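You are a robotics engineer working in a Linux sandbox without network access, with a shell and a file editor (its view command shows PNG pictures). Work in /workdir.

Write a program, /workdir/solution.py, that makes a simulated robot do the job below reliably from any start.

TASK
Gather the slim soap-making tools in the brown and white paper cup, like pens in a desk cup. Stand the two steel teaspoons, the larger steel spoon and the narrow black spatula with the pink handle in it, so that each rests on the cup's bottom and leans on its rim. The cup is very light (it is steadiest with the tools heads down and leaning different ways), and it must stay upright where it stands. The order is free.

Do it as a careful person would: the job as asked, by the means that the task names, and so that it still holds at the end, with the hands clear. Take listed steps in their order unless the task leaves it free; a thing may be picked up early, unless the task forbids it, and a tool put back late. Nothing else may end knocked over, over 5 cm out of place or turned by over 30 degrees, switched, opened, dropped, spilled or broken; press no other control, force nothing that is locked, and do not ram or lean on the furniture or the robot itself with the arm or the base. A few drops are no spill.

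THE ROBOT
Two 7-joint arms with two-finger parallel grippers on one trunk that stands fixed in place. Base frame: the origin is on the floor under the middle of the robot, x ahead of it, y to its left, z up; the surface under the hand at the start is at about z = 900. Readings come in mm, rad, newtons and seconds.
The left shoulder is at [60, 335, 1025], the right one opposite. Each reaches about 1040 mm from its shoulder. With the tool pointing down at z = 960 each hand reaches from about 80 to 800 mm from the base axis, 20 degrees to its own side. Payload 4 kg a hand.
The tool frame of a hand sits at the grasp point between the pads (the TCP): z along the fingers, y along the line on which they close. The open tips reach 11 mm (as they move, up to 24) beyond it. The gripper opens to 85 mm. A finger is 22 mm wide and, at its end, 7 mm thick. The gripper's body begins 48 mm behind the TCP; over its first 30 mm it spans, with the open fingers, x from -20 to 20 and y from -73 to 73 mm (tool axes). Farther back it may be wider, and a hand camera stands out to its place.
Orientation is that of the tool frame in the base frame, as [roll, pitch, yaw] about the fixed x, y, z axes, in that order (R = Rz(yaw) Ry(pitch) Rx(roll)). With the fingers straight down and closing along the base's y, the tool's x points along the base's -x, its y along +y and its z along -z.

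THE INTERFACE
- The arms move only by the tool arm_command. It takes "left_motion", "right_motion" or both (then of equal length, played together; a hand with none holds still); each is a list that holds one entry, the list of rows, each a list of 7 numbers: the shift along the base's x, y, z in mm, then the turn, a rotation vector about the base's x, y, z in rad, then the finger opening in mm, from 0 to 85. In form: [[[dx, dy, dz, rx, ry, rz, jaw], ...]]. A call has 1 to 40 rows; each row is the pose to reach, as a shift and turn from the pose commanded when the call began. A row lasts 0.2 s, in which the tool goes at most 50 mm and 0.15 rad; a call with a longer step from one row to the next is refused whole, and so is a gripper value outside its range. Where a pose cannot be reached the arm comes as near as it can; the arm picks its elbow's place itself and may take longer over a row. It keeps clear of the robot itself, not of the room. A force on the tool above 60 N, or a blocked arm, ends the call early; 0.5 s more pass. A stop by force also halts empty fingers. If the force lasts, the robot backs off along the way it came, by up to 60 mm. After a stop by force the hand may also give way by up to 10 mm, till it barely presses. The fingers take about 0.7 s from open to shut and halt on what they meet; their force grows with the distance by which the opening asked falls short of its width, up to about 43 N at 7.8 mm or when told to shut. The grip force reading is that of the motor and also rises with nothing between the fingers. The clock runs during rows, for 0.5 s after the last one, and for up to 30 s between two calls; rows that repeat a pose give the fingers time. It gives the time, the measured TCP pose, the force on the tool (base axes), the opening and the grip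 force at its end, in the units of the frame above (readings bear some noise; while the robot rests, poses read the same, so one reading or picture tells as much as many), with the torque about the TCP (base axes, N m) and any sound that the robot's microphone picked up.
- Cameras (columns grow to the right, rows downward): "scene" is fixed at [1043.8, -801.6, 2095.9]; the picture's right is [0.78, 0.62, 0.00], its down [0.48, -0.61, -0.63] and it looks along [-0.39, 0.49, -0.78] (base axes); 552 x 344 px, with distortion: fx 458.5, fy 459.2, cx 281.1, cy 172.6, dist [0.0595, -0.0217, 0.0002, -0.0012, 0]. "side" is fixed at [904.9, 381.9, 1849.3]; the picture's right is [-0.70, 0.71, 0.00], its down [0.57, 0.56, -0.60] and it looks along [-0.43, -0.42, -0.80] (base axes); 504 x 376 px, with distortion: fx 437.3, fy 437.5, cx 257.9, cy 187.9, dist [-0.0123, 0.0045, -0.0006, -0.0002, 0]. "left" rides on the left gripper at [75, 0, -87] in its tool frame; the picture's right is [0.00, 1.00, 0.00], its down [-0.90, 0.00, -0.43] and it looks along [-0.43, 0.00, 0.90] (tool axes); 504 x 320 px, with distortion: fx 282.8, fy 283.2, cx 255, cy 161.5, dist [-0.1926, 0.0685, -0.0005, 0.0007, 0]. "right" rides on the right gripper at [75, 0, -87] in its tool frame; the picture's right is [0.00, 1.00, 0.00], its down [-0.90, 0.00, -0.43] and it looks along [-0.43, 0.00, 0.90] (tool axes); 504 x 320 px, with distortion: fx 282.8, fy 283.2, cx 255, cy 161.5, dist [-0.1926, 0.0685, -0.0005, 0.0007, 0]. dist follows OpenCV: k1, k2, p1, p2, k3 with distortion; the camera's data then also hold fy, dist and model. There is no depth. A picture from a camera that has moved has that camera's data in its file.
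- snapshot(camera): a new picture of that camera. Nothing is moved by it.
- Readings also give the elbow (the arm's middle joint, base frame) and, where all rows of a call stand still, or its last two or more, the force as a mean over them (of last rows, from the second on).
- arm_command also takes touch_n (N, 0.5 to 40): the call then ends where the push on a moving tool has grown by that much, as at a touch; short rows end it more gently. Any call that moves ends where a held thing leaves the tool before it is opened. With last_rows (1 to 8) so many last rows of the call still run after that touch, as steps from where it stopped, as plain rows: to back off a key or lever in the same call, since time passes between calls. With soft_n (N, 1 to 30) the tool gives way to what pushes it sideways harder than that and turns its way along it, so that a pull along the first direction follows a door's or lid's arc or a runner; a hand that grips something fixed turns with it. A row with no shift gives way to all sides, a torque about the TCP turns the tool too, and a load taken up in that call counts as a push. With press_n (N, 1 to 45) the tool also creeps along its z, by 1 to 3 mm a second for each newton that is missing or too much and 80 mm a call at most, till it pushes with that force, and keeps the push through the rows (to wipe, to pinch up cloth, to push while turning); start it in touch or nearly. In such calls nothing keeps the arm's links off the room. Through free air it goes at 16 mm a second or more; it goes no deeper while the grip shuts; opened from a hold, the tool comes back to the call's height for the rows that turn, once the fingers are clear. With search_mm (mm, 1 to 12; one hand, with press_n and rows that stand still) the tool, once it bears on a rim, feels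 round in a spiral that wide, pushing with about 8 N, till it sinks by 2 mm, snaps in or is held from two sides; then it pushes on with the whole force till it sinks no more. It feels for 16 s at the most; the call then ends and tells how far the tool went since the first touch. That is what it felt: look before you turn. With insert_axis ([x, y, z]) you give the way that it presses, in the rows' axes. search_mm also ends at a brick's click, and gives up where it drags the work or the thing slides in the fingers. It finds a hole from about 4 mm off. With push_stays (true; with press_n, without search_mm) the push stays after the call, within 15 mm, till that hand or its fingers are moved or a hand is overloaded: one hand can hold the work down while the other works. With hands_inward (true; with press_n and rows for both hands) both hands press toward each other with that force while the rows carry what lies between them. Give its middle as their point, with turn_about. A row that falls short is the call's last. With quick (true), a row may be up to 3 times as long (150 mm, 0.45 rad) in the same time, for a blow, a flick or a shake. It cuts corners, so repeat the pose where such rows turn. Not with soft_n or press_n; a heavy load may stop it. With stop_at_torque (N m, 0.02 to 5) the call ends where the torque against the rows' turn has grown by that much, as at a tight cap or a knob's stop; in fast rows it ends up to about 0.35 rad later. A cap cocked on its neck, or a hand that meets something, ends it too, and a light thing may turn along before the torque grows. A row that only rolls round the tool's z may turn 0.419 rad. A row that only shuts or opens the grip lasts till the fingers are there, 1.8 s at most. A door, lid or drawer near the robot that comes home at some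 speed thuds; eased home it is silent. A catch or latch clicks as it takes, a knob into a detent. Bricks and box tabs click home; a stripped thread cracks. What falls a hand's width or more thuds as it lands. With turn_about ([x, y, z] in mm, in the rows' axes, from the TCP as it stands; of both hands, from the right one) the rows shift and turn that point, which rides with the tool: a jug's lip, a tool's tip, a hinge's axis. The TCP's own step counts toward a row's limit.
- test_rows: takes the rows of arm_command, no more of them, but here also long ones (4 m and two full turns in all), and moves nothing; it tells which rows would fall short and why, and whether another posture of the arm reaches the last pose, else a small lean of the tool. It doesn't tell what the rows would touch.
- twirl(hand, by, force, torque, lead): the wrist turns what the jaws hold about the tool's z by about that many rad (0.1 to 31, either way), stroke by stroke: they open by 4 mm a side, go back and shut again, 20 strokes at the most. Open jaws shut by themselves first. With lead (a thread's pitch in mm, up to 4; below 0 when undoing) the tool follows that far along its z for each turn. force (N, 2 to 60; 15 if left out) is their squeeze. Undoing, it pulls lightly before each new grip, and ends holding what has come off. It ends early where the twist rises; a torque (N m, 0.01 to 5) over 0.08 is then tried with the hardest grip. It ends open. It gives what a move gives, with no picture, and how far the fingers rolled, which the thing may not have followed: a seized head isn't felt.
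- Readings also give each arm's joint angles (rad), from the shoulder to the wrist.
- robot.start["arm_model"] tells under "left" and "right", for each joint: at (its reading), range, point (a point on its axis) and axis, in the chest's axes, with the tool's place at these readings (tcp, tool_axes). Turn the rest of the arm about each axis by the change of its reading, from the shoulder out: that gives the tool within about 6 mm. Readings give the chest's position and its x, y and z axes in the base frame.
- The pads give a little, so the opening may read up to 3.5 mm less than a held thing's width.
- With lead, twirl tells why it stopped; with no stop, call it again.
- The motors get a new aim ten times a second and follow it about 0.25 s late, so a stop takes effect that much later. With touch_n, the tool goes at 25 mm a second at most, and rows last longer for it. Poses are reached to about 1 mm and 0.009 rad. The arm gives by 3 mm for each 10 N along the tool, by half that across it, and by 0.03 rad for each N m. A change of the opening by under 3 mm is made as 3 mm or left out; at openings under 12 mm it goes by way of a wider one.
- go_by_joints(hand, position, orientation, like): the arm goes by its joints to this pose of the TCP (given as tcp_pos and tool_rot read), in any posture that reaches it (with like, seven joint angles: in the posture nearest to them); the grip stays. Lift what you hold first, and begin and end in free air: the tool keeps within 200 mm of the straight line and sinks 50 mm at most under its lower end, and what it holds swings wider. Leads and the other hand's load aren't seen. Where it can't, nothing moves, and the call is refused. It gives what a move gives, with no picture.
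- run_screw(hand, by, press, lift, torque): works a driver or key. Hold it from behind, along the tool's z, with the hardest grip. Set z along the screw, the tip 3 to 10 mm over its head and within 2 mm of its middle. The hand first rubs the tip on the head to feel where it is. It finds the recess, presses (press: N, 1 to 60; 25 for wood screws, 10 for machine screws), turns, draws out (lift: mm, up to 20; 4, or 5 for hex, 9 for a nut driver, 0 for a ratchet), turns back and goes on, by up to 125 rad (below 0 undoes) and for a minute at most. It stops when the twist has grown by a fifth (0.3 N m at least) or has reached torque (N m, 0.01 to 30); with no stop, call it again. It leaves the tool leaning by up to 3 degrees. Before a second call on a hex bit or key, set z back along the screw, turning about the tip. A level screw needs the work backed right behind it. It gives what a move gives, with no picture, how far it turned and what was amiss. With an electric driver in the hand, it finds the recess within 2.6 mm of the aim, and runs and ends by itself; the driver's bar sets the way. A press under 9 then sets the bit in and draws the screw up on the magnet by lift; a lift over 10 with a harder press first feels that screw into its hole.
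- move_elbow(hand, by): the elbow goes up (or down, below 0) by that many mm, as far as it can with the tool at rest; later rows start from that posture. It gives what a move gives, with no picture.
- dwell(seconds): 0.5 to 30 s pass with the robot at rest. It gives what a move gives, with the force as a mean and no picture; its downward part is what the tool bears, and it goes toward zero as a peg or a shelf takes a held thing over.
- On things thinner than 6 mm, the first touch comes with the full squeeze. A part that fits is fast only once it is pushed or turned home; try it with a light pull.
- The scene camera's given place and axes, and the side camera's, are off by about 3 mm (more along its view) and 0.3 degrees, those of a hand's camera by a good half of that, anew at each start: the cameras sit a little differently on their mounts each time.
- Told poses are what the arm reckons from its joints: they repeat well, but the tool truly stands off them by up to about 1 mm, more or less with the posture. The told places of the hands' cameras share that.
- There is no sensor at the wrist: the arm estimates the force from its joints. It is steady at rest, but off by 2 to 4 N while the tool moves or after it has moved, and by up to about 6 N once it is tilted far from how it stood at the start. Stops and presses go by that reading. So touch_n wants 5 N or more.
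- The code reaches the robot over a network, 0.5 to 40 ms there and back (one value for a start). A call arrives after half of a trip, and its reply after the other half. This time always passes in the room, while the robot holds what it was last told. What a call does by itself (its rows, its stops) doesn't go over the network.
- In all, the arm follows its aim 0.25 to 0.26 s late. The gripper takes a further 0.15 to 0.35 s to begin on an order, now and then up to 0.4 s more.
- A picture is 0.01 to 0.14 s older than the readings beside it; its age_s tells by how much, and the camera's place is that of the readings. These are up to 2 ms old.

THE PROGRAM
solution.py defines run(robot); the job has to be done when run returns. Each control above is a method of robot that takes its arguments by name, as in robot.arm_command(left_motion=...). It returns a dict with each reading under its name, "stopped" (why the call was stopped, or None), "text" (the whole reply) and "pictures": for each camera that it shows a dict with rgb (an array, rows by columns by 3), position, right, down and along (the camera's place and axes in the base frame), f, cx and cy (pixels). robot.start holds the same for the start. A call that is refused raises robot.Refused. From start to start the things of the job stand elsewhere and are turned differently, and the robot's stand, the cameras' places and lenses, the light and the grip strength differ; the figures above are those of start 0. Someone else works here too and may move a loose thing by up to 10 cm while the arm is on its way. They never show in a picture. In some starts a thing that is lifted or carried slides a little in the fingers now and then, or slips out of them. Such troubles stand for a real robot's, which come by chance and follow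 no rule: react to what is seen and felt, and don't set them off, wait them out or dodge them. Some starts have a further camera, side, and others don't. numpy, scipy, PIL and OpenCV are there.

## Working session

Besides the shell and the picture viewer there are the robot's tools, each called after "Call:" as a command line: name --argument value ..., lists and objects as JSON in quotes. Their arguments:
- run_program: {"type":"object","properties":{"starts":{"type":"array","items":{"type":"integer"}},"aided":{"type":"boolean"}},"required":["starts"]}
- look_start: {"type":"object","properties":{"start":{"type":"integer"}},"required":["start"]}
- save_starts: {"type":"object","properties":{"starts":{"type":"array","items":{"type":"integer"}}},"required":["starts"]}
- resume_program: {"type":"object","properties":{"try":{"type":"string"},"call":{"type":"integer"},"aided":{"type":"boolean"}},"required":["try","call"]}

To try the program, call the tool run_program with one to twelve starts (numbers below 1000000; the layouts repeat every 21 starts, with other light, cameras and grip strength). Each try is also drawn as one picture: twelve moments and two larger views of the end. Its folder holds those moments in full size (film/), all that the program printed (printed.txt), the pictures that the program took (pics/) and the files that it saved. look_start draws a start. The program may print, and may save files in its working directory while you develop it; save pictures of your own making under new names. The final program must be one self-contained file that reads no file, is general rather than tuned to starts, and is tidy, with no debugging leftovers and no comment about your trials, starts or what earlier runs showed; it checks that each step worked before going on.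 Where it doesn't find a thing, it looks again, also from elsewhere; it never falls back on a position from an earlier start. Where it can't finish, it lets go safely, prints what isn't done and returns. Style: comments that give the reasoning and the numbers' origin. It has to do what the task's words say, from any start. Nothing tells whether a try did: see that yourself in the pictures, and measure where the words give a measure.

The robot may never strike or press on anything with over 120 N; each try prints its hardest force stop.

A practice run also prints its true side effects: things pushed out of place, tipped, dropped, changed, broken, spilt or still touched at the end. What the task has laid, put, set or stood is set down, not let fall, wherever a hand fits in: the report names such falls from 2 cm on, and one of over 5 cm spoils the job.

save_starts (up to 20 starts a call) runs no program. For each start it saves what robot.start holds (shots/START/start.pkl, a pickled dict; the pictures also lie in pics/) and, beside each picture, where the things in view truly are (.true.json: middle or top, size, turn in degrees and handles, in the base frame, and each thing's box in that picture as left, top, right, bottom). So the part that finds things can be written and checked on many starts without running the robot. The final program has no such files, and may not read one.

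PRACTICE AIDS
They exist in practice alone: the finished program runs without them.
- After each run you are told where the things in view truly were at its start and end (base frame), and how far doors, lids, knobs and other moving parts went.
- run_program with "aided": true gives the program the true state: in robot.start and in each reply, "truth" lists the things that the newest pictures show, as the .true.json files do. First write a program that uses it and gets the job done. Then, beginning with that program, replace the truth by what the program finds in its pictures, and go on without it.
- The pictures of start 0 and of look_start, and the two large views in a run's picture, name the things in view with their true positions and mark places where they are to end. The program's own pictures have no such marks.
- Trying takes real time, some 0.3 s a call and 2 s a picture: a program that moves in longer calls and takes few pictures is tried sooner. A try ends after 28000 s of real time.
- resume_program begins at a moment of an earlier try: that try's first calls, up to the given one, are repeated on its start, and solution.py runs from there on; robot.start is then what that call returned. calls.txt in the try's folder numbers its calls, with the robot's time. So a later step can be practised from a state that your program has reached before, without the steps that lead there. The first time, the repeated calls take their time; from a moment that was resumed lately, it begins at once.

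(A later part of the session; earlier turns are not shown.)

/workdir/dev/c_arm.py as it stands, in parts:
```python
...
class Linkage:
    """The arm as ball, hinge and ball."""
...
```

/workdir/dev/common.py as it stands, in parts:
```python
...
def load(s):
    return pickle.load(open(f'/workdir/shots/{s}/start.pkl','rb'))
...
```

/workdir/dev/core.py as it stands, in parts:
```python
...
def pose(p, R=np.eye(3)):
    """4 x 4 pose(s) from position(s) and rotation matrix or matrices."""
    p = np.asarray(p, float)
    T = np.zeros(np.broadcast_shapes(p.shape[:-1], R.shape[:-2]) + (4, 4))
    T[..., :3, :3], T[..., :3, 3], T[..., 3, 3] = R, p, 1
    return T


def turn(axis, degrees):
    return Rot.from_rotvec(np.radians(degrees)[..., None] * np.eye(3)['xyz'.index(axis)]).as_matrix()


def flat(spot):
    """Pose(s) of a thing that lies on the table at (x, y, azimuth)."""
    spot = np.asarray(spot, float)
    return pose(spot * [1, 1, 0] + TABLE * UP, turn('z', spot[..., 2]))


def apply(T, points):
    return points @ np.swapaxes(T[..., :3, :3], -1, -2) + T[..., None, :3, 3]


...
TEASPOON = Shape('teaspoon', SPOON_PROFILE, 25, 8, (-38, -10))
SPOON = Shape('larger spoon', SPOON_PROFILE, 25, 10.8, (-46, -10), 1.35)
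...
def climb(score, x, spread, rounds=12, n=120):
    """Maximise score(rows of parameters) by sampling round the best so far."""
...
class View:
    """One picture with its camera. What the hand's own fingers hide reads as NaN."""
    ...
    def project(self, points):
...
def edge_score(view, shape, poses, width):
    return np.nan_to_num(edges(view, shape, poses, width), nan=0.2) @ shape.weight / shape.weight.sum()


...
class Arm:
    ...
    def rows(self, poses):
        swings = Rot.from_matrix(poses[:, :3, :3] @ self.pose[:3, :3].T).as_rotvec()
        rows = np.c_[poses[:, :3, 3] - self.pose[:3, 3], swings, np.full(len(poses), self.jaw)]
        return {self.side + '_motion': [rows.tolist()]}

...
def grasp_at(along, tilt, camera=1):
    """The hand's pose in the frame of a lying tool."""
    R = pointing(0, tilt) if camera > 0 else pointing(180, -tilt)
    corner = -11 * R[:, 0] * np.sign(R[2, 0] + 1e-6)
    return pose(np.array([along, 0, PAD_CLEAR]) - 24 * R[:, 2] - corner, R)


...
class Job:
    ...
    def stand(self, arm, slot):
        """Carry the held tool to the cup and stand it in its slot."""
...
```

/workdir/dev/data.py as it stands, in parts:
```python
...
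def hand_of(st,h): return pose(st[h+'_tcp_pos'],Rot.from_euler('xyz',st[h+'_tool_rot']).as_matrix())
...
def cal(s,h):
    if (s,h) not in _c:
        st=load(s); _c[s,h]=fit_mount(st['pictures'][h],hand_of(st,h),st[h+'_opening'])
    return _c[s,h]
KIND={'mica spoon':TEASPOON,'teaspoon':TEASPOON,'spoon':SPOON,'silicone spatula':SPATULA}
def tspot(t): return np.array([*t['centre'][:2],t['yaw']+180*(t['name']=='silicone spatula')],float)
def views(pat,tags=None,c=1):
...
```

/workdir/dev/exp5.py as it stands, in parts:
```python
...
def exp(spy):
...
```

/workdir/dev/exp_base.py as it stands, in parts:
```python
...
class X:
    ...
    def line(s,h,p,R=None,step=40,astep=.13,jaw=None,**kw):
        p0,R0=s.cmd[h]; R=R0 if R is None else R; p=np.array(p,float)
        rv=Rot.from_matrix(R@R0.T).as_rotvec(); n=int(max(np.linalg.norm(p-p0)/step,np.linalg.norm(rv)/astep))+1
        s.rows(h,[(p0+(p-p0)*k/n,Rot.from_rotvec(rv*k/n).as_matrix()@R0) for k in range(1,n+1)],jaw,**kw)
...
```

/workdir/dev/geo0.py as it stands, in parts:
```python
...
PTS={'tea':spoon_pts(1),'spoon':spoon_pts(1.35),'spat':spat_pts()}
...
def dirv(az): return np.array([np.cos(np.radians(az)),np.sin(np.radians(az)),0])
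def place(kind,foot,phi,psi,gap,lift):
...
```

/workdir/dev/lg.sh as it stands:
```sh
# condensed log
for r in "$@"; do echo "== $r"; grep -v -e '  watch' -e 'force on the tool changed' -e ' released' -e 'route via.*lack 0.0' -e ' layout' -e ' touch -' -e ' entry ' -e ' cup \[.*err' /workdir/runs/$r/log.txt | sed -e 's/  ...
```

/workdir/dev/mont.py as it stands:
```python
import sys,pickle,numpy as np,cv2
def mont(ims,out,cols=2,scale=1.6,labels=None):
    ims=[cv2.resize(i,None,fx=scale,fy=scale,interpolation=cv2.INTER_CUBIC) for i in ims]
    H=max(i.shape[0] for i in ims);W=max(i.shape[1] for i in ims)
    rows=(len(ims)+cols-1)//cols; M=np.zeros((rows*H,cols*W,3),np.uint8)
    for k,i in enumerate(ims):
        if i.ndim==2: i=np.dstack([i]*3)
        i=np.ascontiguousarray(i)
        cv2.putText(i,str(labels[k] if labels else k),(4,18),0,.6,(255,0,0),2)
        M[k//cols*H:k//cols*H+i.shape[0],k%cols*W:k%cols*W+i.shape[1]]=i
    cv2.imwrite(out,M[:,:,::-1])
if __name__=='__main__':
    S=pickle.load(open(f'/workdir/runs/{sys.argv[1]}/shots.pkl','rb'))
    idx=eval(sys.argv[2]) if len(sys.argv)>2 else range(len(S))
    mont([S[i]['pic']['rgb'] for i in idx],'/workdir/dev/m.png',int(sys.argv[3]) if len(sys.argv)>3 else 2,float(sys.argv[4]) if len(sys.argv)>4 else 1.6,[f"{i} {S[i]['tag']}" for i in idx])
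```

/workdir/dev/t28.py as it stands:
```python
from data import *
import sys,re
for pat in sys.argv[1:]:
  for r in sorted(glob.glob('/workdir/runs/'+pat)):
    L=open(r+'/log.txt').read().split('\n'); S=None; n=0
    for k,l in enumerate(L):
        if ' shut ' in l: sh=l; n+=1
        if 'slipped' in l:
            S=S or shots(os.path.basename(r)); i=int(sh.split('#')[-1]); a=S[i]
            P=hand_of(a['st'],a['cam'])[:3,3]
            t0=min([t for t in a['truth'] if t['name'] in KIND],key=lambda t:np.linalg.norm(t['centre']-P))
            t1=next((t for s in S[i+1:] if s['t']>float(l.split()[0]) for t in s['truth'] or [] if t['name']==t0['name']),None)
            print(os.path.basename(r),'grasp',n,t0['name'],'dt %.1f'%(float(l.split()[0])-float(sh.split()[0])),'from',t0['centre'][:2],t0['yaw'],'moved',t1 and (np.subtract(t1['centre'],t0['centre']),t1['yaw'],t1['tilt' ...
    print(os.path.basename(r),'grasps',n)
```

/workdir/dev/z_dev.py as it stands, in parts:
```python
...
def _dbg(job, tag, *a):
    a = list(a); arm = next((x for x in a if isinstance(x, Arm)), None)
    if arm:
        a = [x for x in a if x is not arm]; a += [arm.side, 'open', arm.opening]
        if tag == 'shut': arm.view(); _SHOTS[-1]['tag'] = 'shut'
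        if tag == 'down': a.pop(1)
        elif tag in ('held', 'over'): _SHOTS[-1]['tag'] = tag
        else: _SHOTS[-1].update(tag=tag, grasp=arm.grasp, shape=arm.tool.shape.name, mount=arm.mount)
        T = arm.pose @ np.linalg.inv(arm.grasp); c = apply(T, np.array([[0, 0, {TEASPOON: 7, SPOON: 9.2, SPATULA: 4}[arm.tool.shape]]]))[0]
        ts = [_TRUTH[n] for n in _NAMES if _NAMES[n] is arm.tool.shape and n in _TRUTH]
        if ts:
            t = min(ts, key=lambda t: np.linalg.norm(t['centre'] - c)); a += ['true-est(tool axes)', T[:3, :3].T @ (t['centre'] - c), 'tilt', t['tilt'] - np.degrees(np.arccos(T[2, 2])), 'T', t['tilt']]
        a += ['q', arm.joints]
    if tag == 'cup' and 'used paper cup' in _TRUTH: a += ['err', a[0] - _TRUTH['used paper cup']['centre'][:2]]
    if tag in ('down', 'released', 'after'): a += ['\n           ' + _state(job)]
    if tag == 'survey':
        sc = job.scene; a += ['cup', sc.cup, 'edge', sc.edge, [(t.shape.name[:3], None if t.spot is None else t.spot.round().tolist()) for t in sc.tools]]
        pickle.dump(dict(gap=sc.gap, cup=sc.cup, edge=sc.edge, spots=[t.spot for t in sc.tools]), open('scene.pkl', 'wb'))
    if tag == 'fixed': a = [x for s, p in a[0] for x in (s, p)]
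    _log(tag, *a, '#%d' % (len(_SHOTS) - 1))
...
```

```bash
cd /workdir; grep -E -A1 " (down|after) " runs/017_start11/log.txt | grep -v "^--" | sed 's/  */ /g; s/\[ /[/g; s/ q \[.*\]//; s/true-est(tool axes)//' | cut -c1-230 | head -24; cd dev; python t28.py '017*' | cut -c1-170
```

```text
 263.8 down 0.92 left open 8.5  [0.2 0.7 0.6] tilt -0.37 T 87 
 cup [607.0, 8.0] tilt 0 | mica r67 az-87 z2 foot-9 t18 | teas r22 az0 z73 foot3 t87 #56
 269.9 after 0.26 
 cup [607.0, 8.0] tilt 0 | mica r67 az-87 z2 foot-9 t18 | teas r29 az-16 z68 foot-2 t80 #57
 421.2 down -0.08 left open 2.8  [0.2 -2.2 -2.5] tilt 13.78 T 97 
 cup [618.0, 21.0] tilt 0 | mica r20 az-57 z71 foot0 t97 | teas r9 az-122 z61 foot-5 t63 #80
 427.6 after 0.29 
 cup [618.0, 21.0] tilt 0 | mica r27 az-59 z68 foot-3 t97 | teas r10 az-127 z61 foot-5 t63 #81
 485.5 down 0.25 right open 10.8  [3.5 1. -4.7] tilt 3.73 T 104 
 cup [620.0, 22.0] tilt 0 | mica r27 az-51 z68 foot-3 t93 | teas r13 az-48 z62 foot-6 t67 | spoo r27 az174 z94 foot-1 t104 #91
 491.6 after 0.15 
 cup [620.0, 22.0] tilt 0 | mica r27 az-51 z68 foot-3 t93 | teas r11 az-68 z62 foot-6 t65 | spoo r33 az166 z92 foot-2 t107 #92
 715.2 down 0.17 left open 14.5  [2. 2.1 -1.7] tilt 0.48 T 91 
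 cup [625.0, 22.0] tilt 0 | mica r27 az-22 z68 foot-3 t81 | teas r25 az18 z67 foot-4 t89 | spoo r34 az156 z92 foot-1 t107 | sili r27 az54 z116 foot-1 t91 #193
 721.1 after 0.3 
 cup [625.0, 22.0] tilt 0 | mica r27 az-24 z68 foot-3 t81 | teas r25 az16 z67 foot-4 t88 | spoo r34 az156 z92 foot-1 t107 | sili r29 az65 z113 foot-3 t94 #194
017_start11 grasp 2 mica spoon dt 2.4 from [530.0, 249.0] -89.0 moved (array([ 0., 10.,  0.]), -89.0, 0) ['row 6']
017_start11 grasp 3 mica spoon dt 5.2 from [530.0, 259.0] -89.0 moved (array([-20., -81.,   0.]), -156.0, 13) []
017_start11 grasp 4 mica spoon dt 7.4 from [510.0, 177.0] -156.0 moved (array([ 101., -236.,    0.]), 179.0, 18) []
017_start11 grasp 5 teaspoon dt 8.3 from [431.0, 18.0] 177.0 moved (array([45., 96.,  0.]), -89.0, 18) []
017_start11 grasps 12
017_start12 grasp 1 mica spoon dt 2.1 from [484.0, 132.0] 4.0 moved (array([-4., -1.,  0.]), 4.0, 3) ['row 4']
017_start12 grasp 2 mica spoon dt 2.1 from [480.0, 131.0] 4.0 moved (array([-5., -3.,  0.]), 3.0, 5) ['row 4']
017_start12 grasp 5 spoon dt 2.9 from [502.0, -327.0] 139.0 moved (array([ 50., -46.,   0.]), 136.0, 14) ['row 8']
017_start12 grasp 10 spoon dt 2.4 from [546.0, -362.0] 45.0 moved (array([ 15., -34.,   0.]), 26.0, 17) ['row 5']
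017_start12 grasps 37
017_start13 grasps 5
017_start16 grasp 1 teaspoon dt 7.9 from [427.0, 202.0] -31.0 moved (array([363., -99.,   0.]), -137.0, 18) []
017_start16 grasp 3 mica spoon dt 9.4 from [530.0, 98.0] 119.0 moved (array([ 65., -29.,   0.]), 9.0, 13) []
017_start16 grasp 4 mica spoon dt 2.4 from [595.0, 69.0] 9.0 moved (array([-15., -12.,   0.]), 24.0, 13) ['row 5']
017_start16 grasp 5 mica spoon dt 2.1 from [580.0, 57.0] 23.0 moved (array([-11.,  -8.,   0.]), 29.0, 18) ['row 4']
017_start16 grasp 6 mica spoon dt 2.6 from [570.0, 48.0] 29.0 moved (array([-51.,  42.,  -2.]), 58.0, 150) ['row 6']
017_start16 grasp 7 mica spoon dt 6.2 from [530.0, 82.0] 42.0 moved (array([ 14., -69.,   1.]), -91.0, 176) []
017_start16 grasp 10 mica spoon dt 2.3 from [582.0, 47.0] -29.0 moved (array([-4.,  6.,  0.]), -30.0, 176) ['row 4']
017_start16 grasp 11 mica spoon dt 2.9 from [578.0, 54.0] -30.0 moved (array([-25.,   8.,   0.]), -25.0, 176) ['row 7']
017_start16 grasp 16 spoon dt 2.5 from [626.0, -247.0] -30.0 moved (array([-16.,  12.,   0.]), -30.0, 2) ['row 6']
017_start16 grasp 17 spoon dt 3.6 from [610.0, -235.0] -30.0 moved (array([64., 45.,  0.]), -36.0, 0) ['row 9']
017_start16 grasp 19 spoon dt 2.1 from [629.0, -250.0] -29.0 moved (array([-3.,  2.,  0.]), -28.0, 4) ['row 4']
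017_start16 grasp 20 spoon dt 2.3 from [626.0, -248.0] -29.0 moved (array([-9.,  8.,  0.]), -28.0, 14) ['row 5']
017_start16 grasp 21 spoon dt 2.4 from [617.0, -240.0] -29.0 moved (array([-16.,  -2.,   0.]), -32.0, 17) ['row 5']
017_start16 grasp 22 spoon dt 8.6 from [601.0, -242.0] -32.0 moved (array([228., 125.,   5.]), -149.0, 117) ['row 1']
017_start16 grasps 26
017_start6 grasp 2 mica spoon dt 2.6 from [804.0, 134.0] -4.0 moved (array([-26.,  -4.,   0.]), 10.0, 13) ['row 6']
017_start6 grasps 6
017_start9 grasps 6
```

```bash
cd /workdir/dev; sh build.sh; cp ../solution.py ../solution_edgehold.py.bak; mkdir -p v1; cp a_shapes.py b_vision.py c_arm.py d_plan.py e_job.py z_dev.py lg.py v1/; cat geo0.py | head -70; python - <<'E'
from data import *
st=load(0); L=Linkage(st,'left'); print(L.upper,L.fore,L.hand,L.shoulder)
E
```

```text
import numpy as np
from scipy.spatial.transform import Rotation as Rot
from scipy.spatial import cKDTree
SP_X=np.array([-70,-55,-45,-30,-15,0,15,22,28]); SP_Z=np.array([1.5,1,2,5,8.2,11,13.2,13,11.])
def spoon_pts(k):
    xs=np.arange(-68,27,3.); z=np.interp(xs,SP_X,SP_Z); P=[np.c_[xs,np.full_like(xs,y),z] for y in(-3,3)]
    for rho,n in((1,32),(.8,24),(.55,16),(.25,6)):
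        a=np.arange(n)*2*np.pi/n
        P.append(np.c_[48+21*rho*np.cos(a),13.5*rho*np.sin(a),np.full(n,1+8.5*rho**2.5)])
    return np.vstack(P)*k,1.2*k
def spat_pts():
    g=np.array([[x,y,2.5] for x in np.arange(115,47,-4.5) for y in np.linspace(-14.5,14.5,7)])
    xs=np.arange(-115,50,4.); w=np.interp(xs,[-115,50],[5,2.5])
    return np.vstack([g]+[np.c_[xs,s*w,np.full_like(xs,z)] for s in(-1,1) for z in(2.5,5.5)]),2.5
PTS={'tea':spoon_pts(1),'spoon':spoon_pts(1.35),'spat':spat_pts()}
def box(x,y,z,step):
    ax=[np.linspace(a,b,max(2,int((b-a)/step)+2)) for a,b in(x,y,z)]
    G=np.stack(np.meshgrid(*ax,indexing='ij'),-1); m=np.ones(G.shape[:3],bool); m[1:-1,1:-1,1:-1]=False
    return G[m]
def hand_pts(op):
    g=op/2; P=[box((-11,11),(g,g+6.5),(17,24),6),box((-11,11),(g,g+14),(-15,17),8),box((-19,19),(g,g+15),(-50,-13),10)]
    for t in np.linspace(0,1,8): P.append(box((-14,14),(g+17+t*28,g+30+t*29),(-20-t*42-6,-20-t*42),10))
    P=np.vstack(P); P=np.vstack([P,P*[1,-1,1]])
    return np.vstack([P,box((-19,19),(-42,42),(-95,-48),12),box((-38,38),(-38,38),(-200,-92),16),box((64,100),(-20,20),(-118,-82),12),box((-55,-28),(-18,18),(-120,-78),12)])
def cup_dist(P):
    r=np.hypot(P[...,0],P[...,1]); z=P[...,2]
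    zc=np.clip(z,0,112); d=np.hypot(np.maximum(np.abs(r-(29.8+zc*12.4/112))-.7,0),z-zc)
    return np.minimum(d,np.hypot(r-43.3,z-110.3)-1.7)
def frame(a,b):
    a=a/np.linalg.norm(a); b=b-a*(a@b); b/=np.linalg.norm(b); return np.array([a,b,np.cross(a,b)]).T
def dirv(az): return np.array([np.cos(np.radians(az)),np.sin(np.radians(az)),0])
def place(kind,foot,phi,psi,gap,lift):
    k={'tea':1,'spoon':1.35}.get(kind); back=np.cos(np.radians(phi-psi))<0
    F=np.array([foot[0],foot[1],5+lift]); Q=np.array([0,0,111])+dirv(phi)*(41.5-gap-(4 if k==1 else 6)*abs(np.sin(np.radians(phi-psi))))
    tip=np.array([70*k,0,10*k]) if k else np.array([117.5,0,2.5])
    al=tip[0]-np.linalg.norm(Q-F)
    c=np.array([al,0,(np.interp(al/k,SP_X,SP_Z)+(1 if back else -1))*k if k else (8 if back else 0)])
    R=frame(Q-F,dirv(psi))@frame(c-tip,np.array([0,0,-1.])).T
    p=F-R@tip; P,r=PTS[kind]; p[2]+=5+lift-((P@R.T)[:,2].min()+p[2]-r)
    return p,R
def grasp(along,tau):
    t=np.radians(tau); z=np.array([np.sin(t),0,-np.cos(t)]); x=np.array([np.cos(t),0,np.sin(t)])
    return np.array([along,0,.8])-24*z+11*x*np.sign(tau+.01),np.array([x,np.cross(z,x),z]).T
420.78532565437456 314.3432740630917 309.50008077543674 [  59.77  335.29 1024.8 ]
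```

```bash
cd /workdir/dev; python - <<'E'
from data import *
S=pickle.load(open('/workdir/runs/020_start16/shots_spo.pkl','rb'))
print([(s['cam'],s['t']) for s in S])
ims=[s['pic']['rgb'] for s in S]
n=len(ims); ims+= [ims[0]*0]*(-n%3)
cv2.imwrite('m.png',np.vstack([np.hstack(ims[i:i+3]) for i in range(0,len(ims),3)])[...,::-1])
E
```

```text
[('right', 411.6), ('right', 414.8), ('left', 419.7), ('right', 419.7), ('left', 421.7), ('left', 425.5), ('right', 425.5)]
```

View /workdir/dev/m.png

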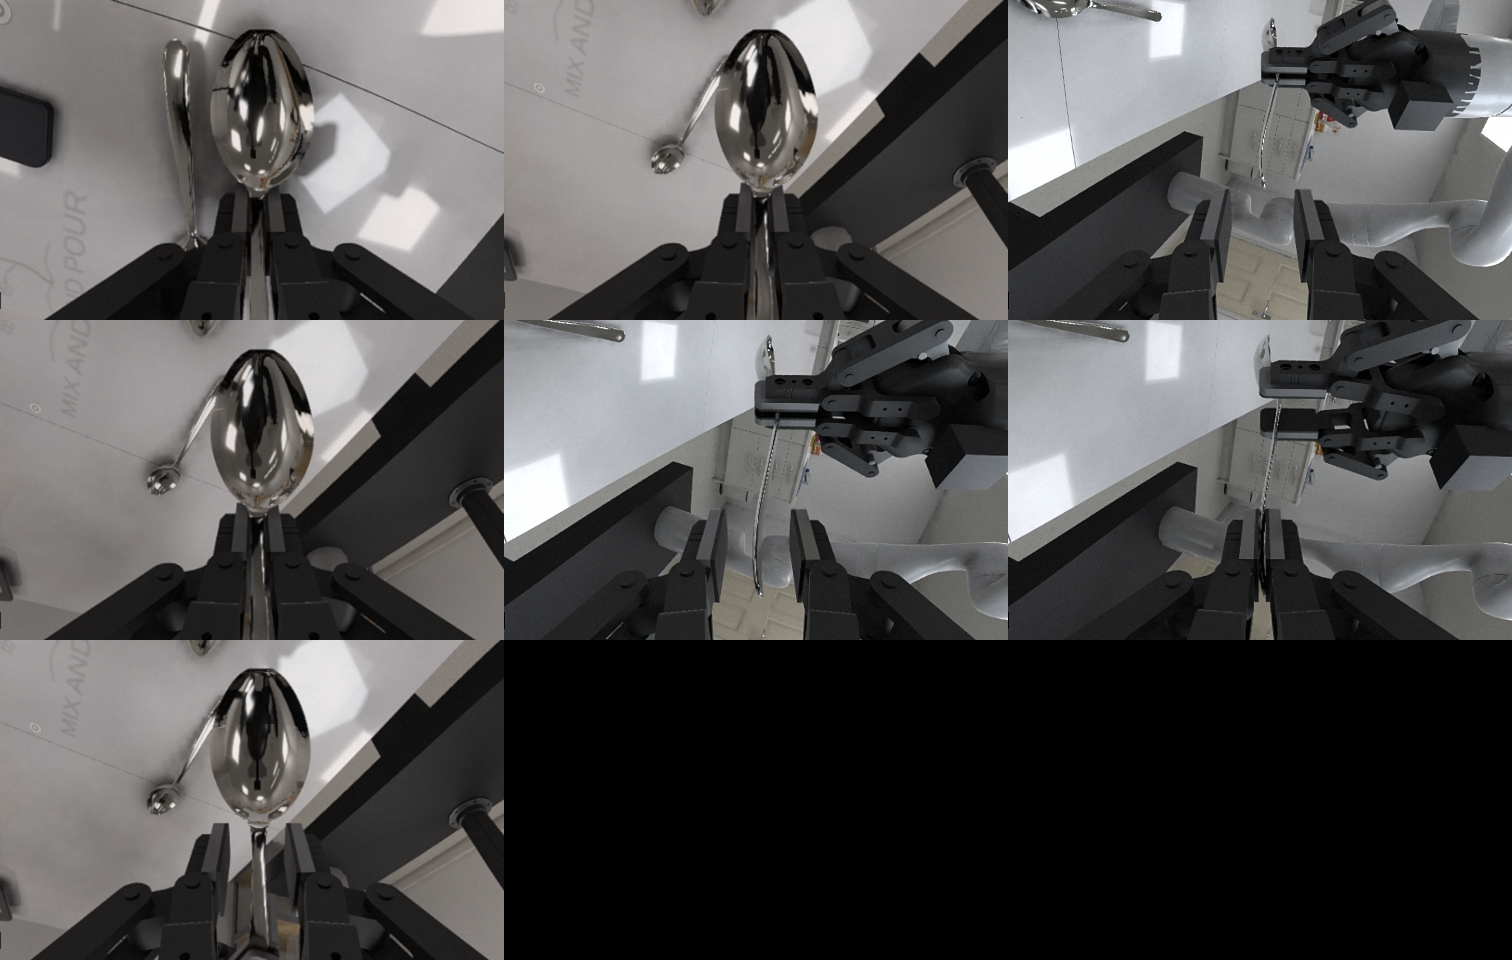

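```bash
cd /workdir/dev; python - <<'E'
from data import *
S=pickle.load(open('/workdir/runs/020_start16/shots_spo.pkl','rb'))
out=[]
for i in (4,5):
    s=S[i]; v=View(s['pic'],hand_of(s['st'],'left'),cal(16,'left'))
    M=hand_of(S[4]['st'],'right')@np.linalg.inv(grasp_at(8,1,1))
    k=7; X,Z=np.meshgrid(np.arange(-105,105,1/k),np.arange(30,-12,-1/k))
    P=apply(M,np.stack([X,0*X,Z],-1).reshape(-1,3)).reshape(*X.shape,3)
    uv=v.project(P); im=cv2.remap(s['pic']['rgb'],uv,None,cv2.INTER_CUBIC)
    for x in range(-100,101,10): cv2.line(im,((x+105)*k,0),((x+105)*k,8),(255,0,0)); cv2.putText(im,str(x),((x+105)*k-12,22),0,.4,(255,0,0))
    for z in range(-10,30,10): cv2.line(im,(0,(30-z)*k),(14,(30-z)*k),(255,0,0)); cv2.putText(im,str(z),(16,(30-z)*k+4),0,.4,(255,0,0))
    for x,z in zip(SPOON.x,SPOON.top): cv2.circle(im,(int((x+105)*k),int((30-z)*k)),2,(0,255,0),-1)
    out.append(im)
cv2.imwrite('m.png',np.vstack(out)[...,::-1])
E
```

```text
(no output)
```

View /workdir/dev/m.png

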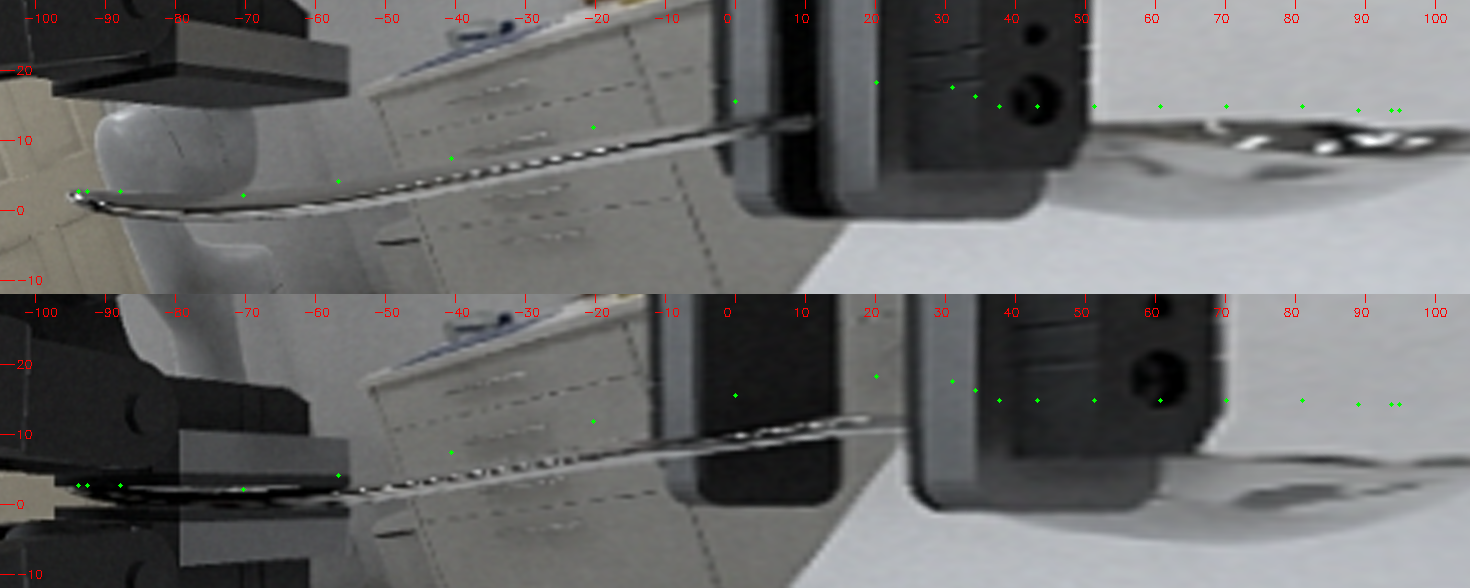

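```bash
cd /workdir/dev; cat > opt3.py <<'E'
import sys,itertools
from geo0 import *
KINDS=['tea','tea','spoon','spat']
def wall(P): return 29.8+np.clip(P[:,2],0,112)*12.4/112-.7-np.hypot(P[:,0],P[:,1])
def wrap(a): return (a+180)%360-180
def ev(x,faces,show=False):
    x=x.reshape(4,4); stand=[]; cl=[]; pen=0; rows=[]
    for i,(k,(fx,fy,lean,tw)) in enumerate(zip(KINDS,x)):
        P,r=PTS[k]; psi=lean+tw+(0 if faces[i]>0 else 180)
        p,R=place(k,(fx,fy),lean,psi,0,0); F=P@R.T+p
        p2,R2=place(k,(fx,fy),lean,psi,11 if k=='tea' else 6,1); G=P@R2.T+p2
        w=(wall(G[G[:,2]<70])-r).min(); wf=(wall(F[F[:,2]<92])-r).min()
        d=20
        if stand:
            S=np.vstack([s for s,_ in stand]); rs=np.concatenate([np.full(len(s),q) for s,q in stand])
            Gl=G[G[:,2]<150]; dx=Gl[:,None,0]-S[None,:,0]; dy=Gl[:,None,1]-S[None,:,1]; dz=np.maximum(Gl[:,None,2]-S[None,:,2],0)
            d=(np.sqrt(dx*dx+dy*dy+dz*dz)-rs-r).min()
        ax=np.degrees(np.arccos(abs((F[0]-[fx,fy,5])[2])/np.linalg.norm(F[0]-[fx,fy,5]))) if k!='spat' else np.degrees(np.arccos(abs(R[2,0])))
        rim=41.5*dirv(lean)[:2]-[fx,fy]; ln=np.degrees(np.arctan2(np.linalg.norm(rim),106)); skew=abs(wrap(np.degrees(np.arctan2(rim[1],rim[0]))-lean))
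        pen+=max(0,11.5-ln)+max(0,-wf)+.2*max(0,skew-14)+(.2*max(0,abs(tw)-(15 if i<2 else 25)) if k!='spat' else 0)
        a=wrap(2*(psi+90-(27 if i<2 else -27)))/2; pen+=.2*max(0,abs(a)-LIM)
        cl+=[d,w*1.5]; stand.append((F,r)); rows.append(f'{k} foot({fx:.1f},{fy:.1f}) lean {wrap(lean):.0f} back {wrap(psi):.0f} dev {a:.0f} ln {ln:.0f} d {d:.1f} w {w:.1f} wf {wf:.1f}')
    cl=np.array(cl); s=-np.log(np.exp(-cl*1.5).sum())/1.5-pen
    if show: print(faces,'score %.2f pen %.2f'%(s,pen)); print('   '+'\n   '.join(rows),flush=True)
    return s
def opt(faces,seed,rounds=45,n=48,x=None):
    rng=np.random.default_rng(seed)
    if x is None:
        best=None
        for _ in range(300):
            az=np.array([27,27,-27,-27])+rng.uniform(-LIM,LIM,4)+rng.choice([90,-90],4); rr=rng.uniform(0,16,4); tw=np.r_[0,0,0,rng.choice([0,60,-60,90,-90])]
            c=np.c_[rr*np.cos(np.radians(az))+rng.normal(size=4)*3,rr*np.sin(np.radians(az))+rng.normal(size=4)*3,az-tw,tw].ravel(); s=ev(c,faces)
            if best is None or s>best[0]: best=(s,c)
        x=best[1]
    root=np.diag(np.tile([3,3,12,10.],4))
    for _ in range(rounds):
        T=x+rng.normal(size=(n,16))@root.T; s=np.array([ev(t,faces) for t in T]); b=T[np.argsort(-s)[:n//4]]-x
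        root=np.linalg.cholesky(.25*b.T@b/len(b)+.75*root@root.T); x=x+b.mean(0)
    return ev(x,faces),x
LIM=25
if __name__=='__main__':
    for f in eval(sys.argv[1]):
        res=sorted([opt(f,s) for s in range(5)],key=lambda r:-r[0]); print([round(r[0],1) for r in res]); ev(res[0][1],f,True)
E
export OMP_NUM_THREADS=1; (timeout 570 python opt3.py "[(1,1,1,1),(1,-1,1,1),(-1,1,1,1),(-1,-1,1,1)]" > o1.txt &  timeout 570 python opt3.py "[(1,1,-1,1),(1,-1,-1,1),(-1,1,-1,1),(-1,-1,-1,1)]" > o2.txt; wait); cat o1.txt o2.txt | sed 's/np.float64//g'
```

```text
[(4.5), (4.4), (4.1), (4.1), (3.9)]
(1, 1, 1, 1) score 4.55 pen 0.00
   tea foot(10.7,-13.1) lean -52 back -44 dev 19 ln 13 d 20.0 w 3.6 wf 1.4
   tea foot(-8.7,-9.4) lean -96 back -84 dev -21 ln 17 d 5.7 w 5.7 wf 4.3
   spoon foot(0.8,8.8) lean 59 back 78 dev 15 ln 18 d 12.4 w 4.1 wf 2.4
   spat foot(-1.0,1.5) lean -143 back -97 dev 20 ln 21 d 5.3 w 4.0 wf 0.2
[(4.0), (3.8), (2.1), (1.4), (-2.3)]
(1, -1, 1, 1) score 3.99 pen 0.05
   tea foot(6.4,-15.7) lean -59 back -61 dev 2 ln 13 d 20.0 w 3.6 wf 1.5
   tea foot(-9.3,-7.0) lean -96 back 97 dev -20 ln 18 d 4.9 w 5.6 wf 0.6
   spoon foot(1.9,9.8) lean 55 back 69 dev 6 ln 17 d 13.7 w 3.3 wf 1.7
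   spat foot(5.1,1.2) lean 138 back 74 dev 11 ln 23 d 4.8 w 5.1 wf 1.0
[(3.3), (-2.0), (-2.1), (-2.5), (-2.6)]
(-1, 1, 1, 1) score 3.33 pen 0.01
   tea foot(9.8,6.7) lean 78 back -87 dev -24 ln 18 d 20.0 w 5.3 wf 0.5
   tea foot(-15.0,9.8) lean 149 back 141 dev 24 ln 13 d 4.0 w 2.8 wf 0.6
   spoon foot(-5.8,-8.1) lean -100 back -108 dev 9 ln 17 d 7.0 w 3.3 wf 1.6
   spat foot(-1.5,-1.6) lean -52 back -105 dev 12 ln 21 d 4.3 w 4.0 wf 0.1
[(2.9), (2.9), (2.8), (-2.5), (-2.5)]
(-1, -1, 1, 1) score 2.94 pen 0.14
   tea foot(5.4,-12.6) lean -93 back 97 dev -20 ln 16 d 20.0 w 6.9 wf -0.1
   tea foot(-7.8,-5.6) lean -73 back 119 dev 2 ln 20 d 3.7 w 7.5 wf 1.4
   spoon foot(-0.6,11.8) lean 55 back 75 dev 12 ln 17 d 11.5 w 2.8 wf 1.2
   spat foot(6.1,4.1) lean 135 back 80 dev 17 ln 22 d 3.7 w 5.3 wf 1.2
[(4.5), (4.4), (3.5), (3.5), (1.6)]
(1, 1, -1, 1) score 4.50 pen 0.00
   tea foot(4.8,-15.9) lean -79 back -80 dev -17 ln 13 d 20.0 w 3.8 wf 1.6
   tea foot(-14.7,5.5) lean 137 back 130 dev 13 ln 15 d 23.7 w 4.3 wf 2.2
   spoon foot(0.7,0.8) lean -119 back 86 dev 23 ln 22 d 4.9 w 8.3 wf 2.0
   spat foot(11.1,12.1) lean 42 back 44 dev -19 ln 13 d 5.8 w 4.3 wf 0.5
[(5.4), (5.3), (1.8), (1.1), (-1.7)]
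(1, -1, -1, 1) score 5.41 pen 0.00
   tea foot(11.4,-10.8) lean -53 back -55 dev 8 ln 14 d 20.0 w 4.5 wf 2.3
   tea foot(-9.7,-5.3) lean -100 back 95 dev -22 ln 19 d 6.4 w 5.9 wf 0.8
   spoon foot(-4.9,6.4) lean -125 back 78 dev 15 ln 23 d 6.6 w 4.7 wf 2.2
   spat foot(9.9,13.3) lean 52 back 52 dev -11 ln 13 d 6.7 w 4.2 wf 0.5
[(4.0), (1.2), (-1.6), (-2.0), (-2.0)]
(-1, 1, -1, 1) score 4.03 pen 0.26
   tea foot(-10.7,-3.7) lean -101 back 94 dev -23 ln 19 d 20.0 w 5.7 wf 1.1
   tea foot(12.5,-12.0) lean -30 back -39 dev 24 ln 13 d 4.9 w 3.6 wf 1.5
   spoon foot(-3.2,6.4) lean -125 back 73 dev 10 ln 23 d 5.6 w 6.3 wf 2.3
   spat foot(8.1,14.9) lean 66 back 63 dev 0 ln 13 d 5.5 w 3.9 wf 0.1
[(3.6), (3.2), (2.0), (1.6), (-2.5)]
(-1, -1, -1, 1) score 3.58 pen 0.17
   tea foot(2.9,13.7) lean 105 back -84 dev -21 ln 16 d 20.0 w 6.8 wf -0.2
   tea foot(8.4,2.8) lean 95 back -72 dev -9 ln 21 d 4.1 w 8.1 wf 1.6
   spoon foot(1.0,-7.0) lean 67 back -100 dev 17 ln 24 d 5.1 w 9.1 wf 2.8
   spat foot(-3.9,-17.5) lean -107 back -106 dev 11 ln 13 d 4.8 w 3.6 wf 0.1
```

```bash
cd /workdir/dev; cat > t30.py <<'E'
from data import *
import sys
def rest(shape,k):
    s=shape.tip/70.3
    return [np.eye(4),pose([0,0,14.4*s],turn('y',np.array(3.5))@turn('x',np.array(180.)))][k]
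def fit(view,shape,spot,R,spread=5.0):
    tries=spot+np.random.default_rng(0).normal(size=(int(60*spread**2),3))*[spread,spread,.7*spread]; fits=[]
    for spot in tries[np.argsort(-edge_score(view,shape,flat(tries)@R,2))[:int(spread)]]:
        spot,_=climb(lambda s:edge_score(view,shape,flat(s)@R,1.5),spot,[2,2,1],6,96)
        fits.append(climb(lambda s:edge_score(view,shape,flat(s)@R,1),spot,[.7,.7,.4],6,64))
    return max(fits,key=lambda f:f[1])
rows=[]
for run,i,s,sh,v in views(sys.argv[1],['watch']):
    if sh['shape']=='spatula' or i%2: continue
    shape=TEASPOON if sh['shape']=='teaspoon' else SPOON
    ts=[t for t in sh['truth'] if KIND.get(t['name']) is shape]
    if not ts: continue
    t=min(ts,key=lambda t:np.linalg.norm(tspot(t)[:2]-sh['guess'][:2]))
    if np.linalg.norm(tspot(t)[:2]-sh['guess'][:2])>18: continue
    r=[fit(v,shape,sh['guess'],rest(shape,k)) for k in (0,1)]
    k=int(t['tilt']>90); e=turn('z',np.array(-t['yaw']))[:2,:2]@(r[k][0]-tspot(t))[:2]
    rows.append((t['tilt'],r[k][1],r[k][1]-r[1-k][1],*e,wrap(r[k][0][2]-t['yaw'])))
R=np.array(rows)
for lo,hi in((0,8),(8,30),(90,181)):
    m=(R[:,0]>=lo)&(R[:,0]<hi)
    if m.any(): print('tilt',lo,hi,'n',m.sum(),'score',np.percentile(R[m,1],[0,50]),'margin',np.percentile(R[m,2],[0,10,50]),'err mean',R[m,3:].mean(0),'sd',R[m,3:].std(0))
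E
export OMP_NUM_THREADS=1; (python t30.py 017_start16 > o1.txt & python t30.py 017_start1[12] > o2.txt; wait); cat o1.txt o2.txt
```

```text
tilt 0 8 n 21 score [0.5 0.6] margin [0.02 0.04 0.09] err mean [-0.29  0.59 -0.06] sd [0.79 0.76 0.42]
tilt 8 30 n 17 score [0.4  0.55] margin [-0.03 -0.02  0.02] err mean [-0.79  0.33 -0.08] sd [1.1  0.97 1.17]
tilt 90 181 n 33 score [0.36 0.44] margin [-0.01  0.    0.02] err mean [-1.27  0.66 -0.15] sd [5.26 0.86 1.12]
tilt 0 8 n 24 score [0.44 0.57] margin [-0.    0.03  0.06] err mean [-0.46 -0.54  0.2 ] sd [0.59 0.54 0.4 ]
tilt 8 30 n 43 score [0.35 0.47] margin [-0.03 -0.01  0.02] err mean [-0.6  -0.37  0.14] sd [2.14 0.89 1.23]
```

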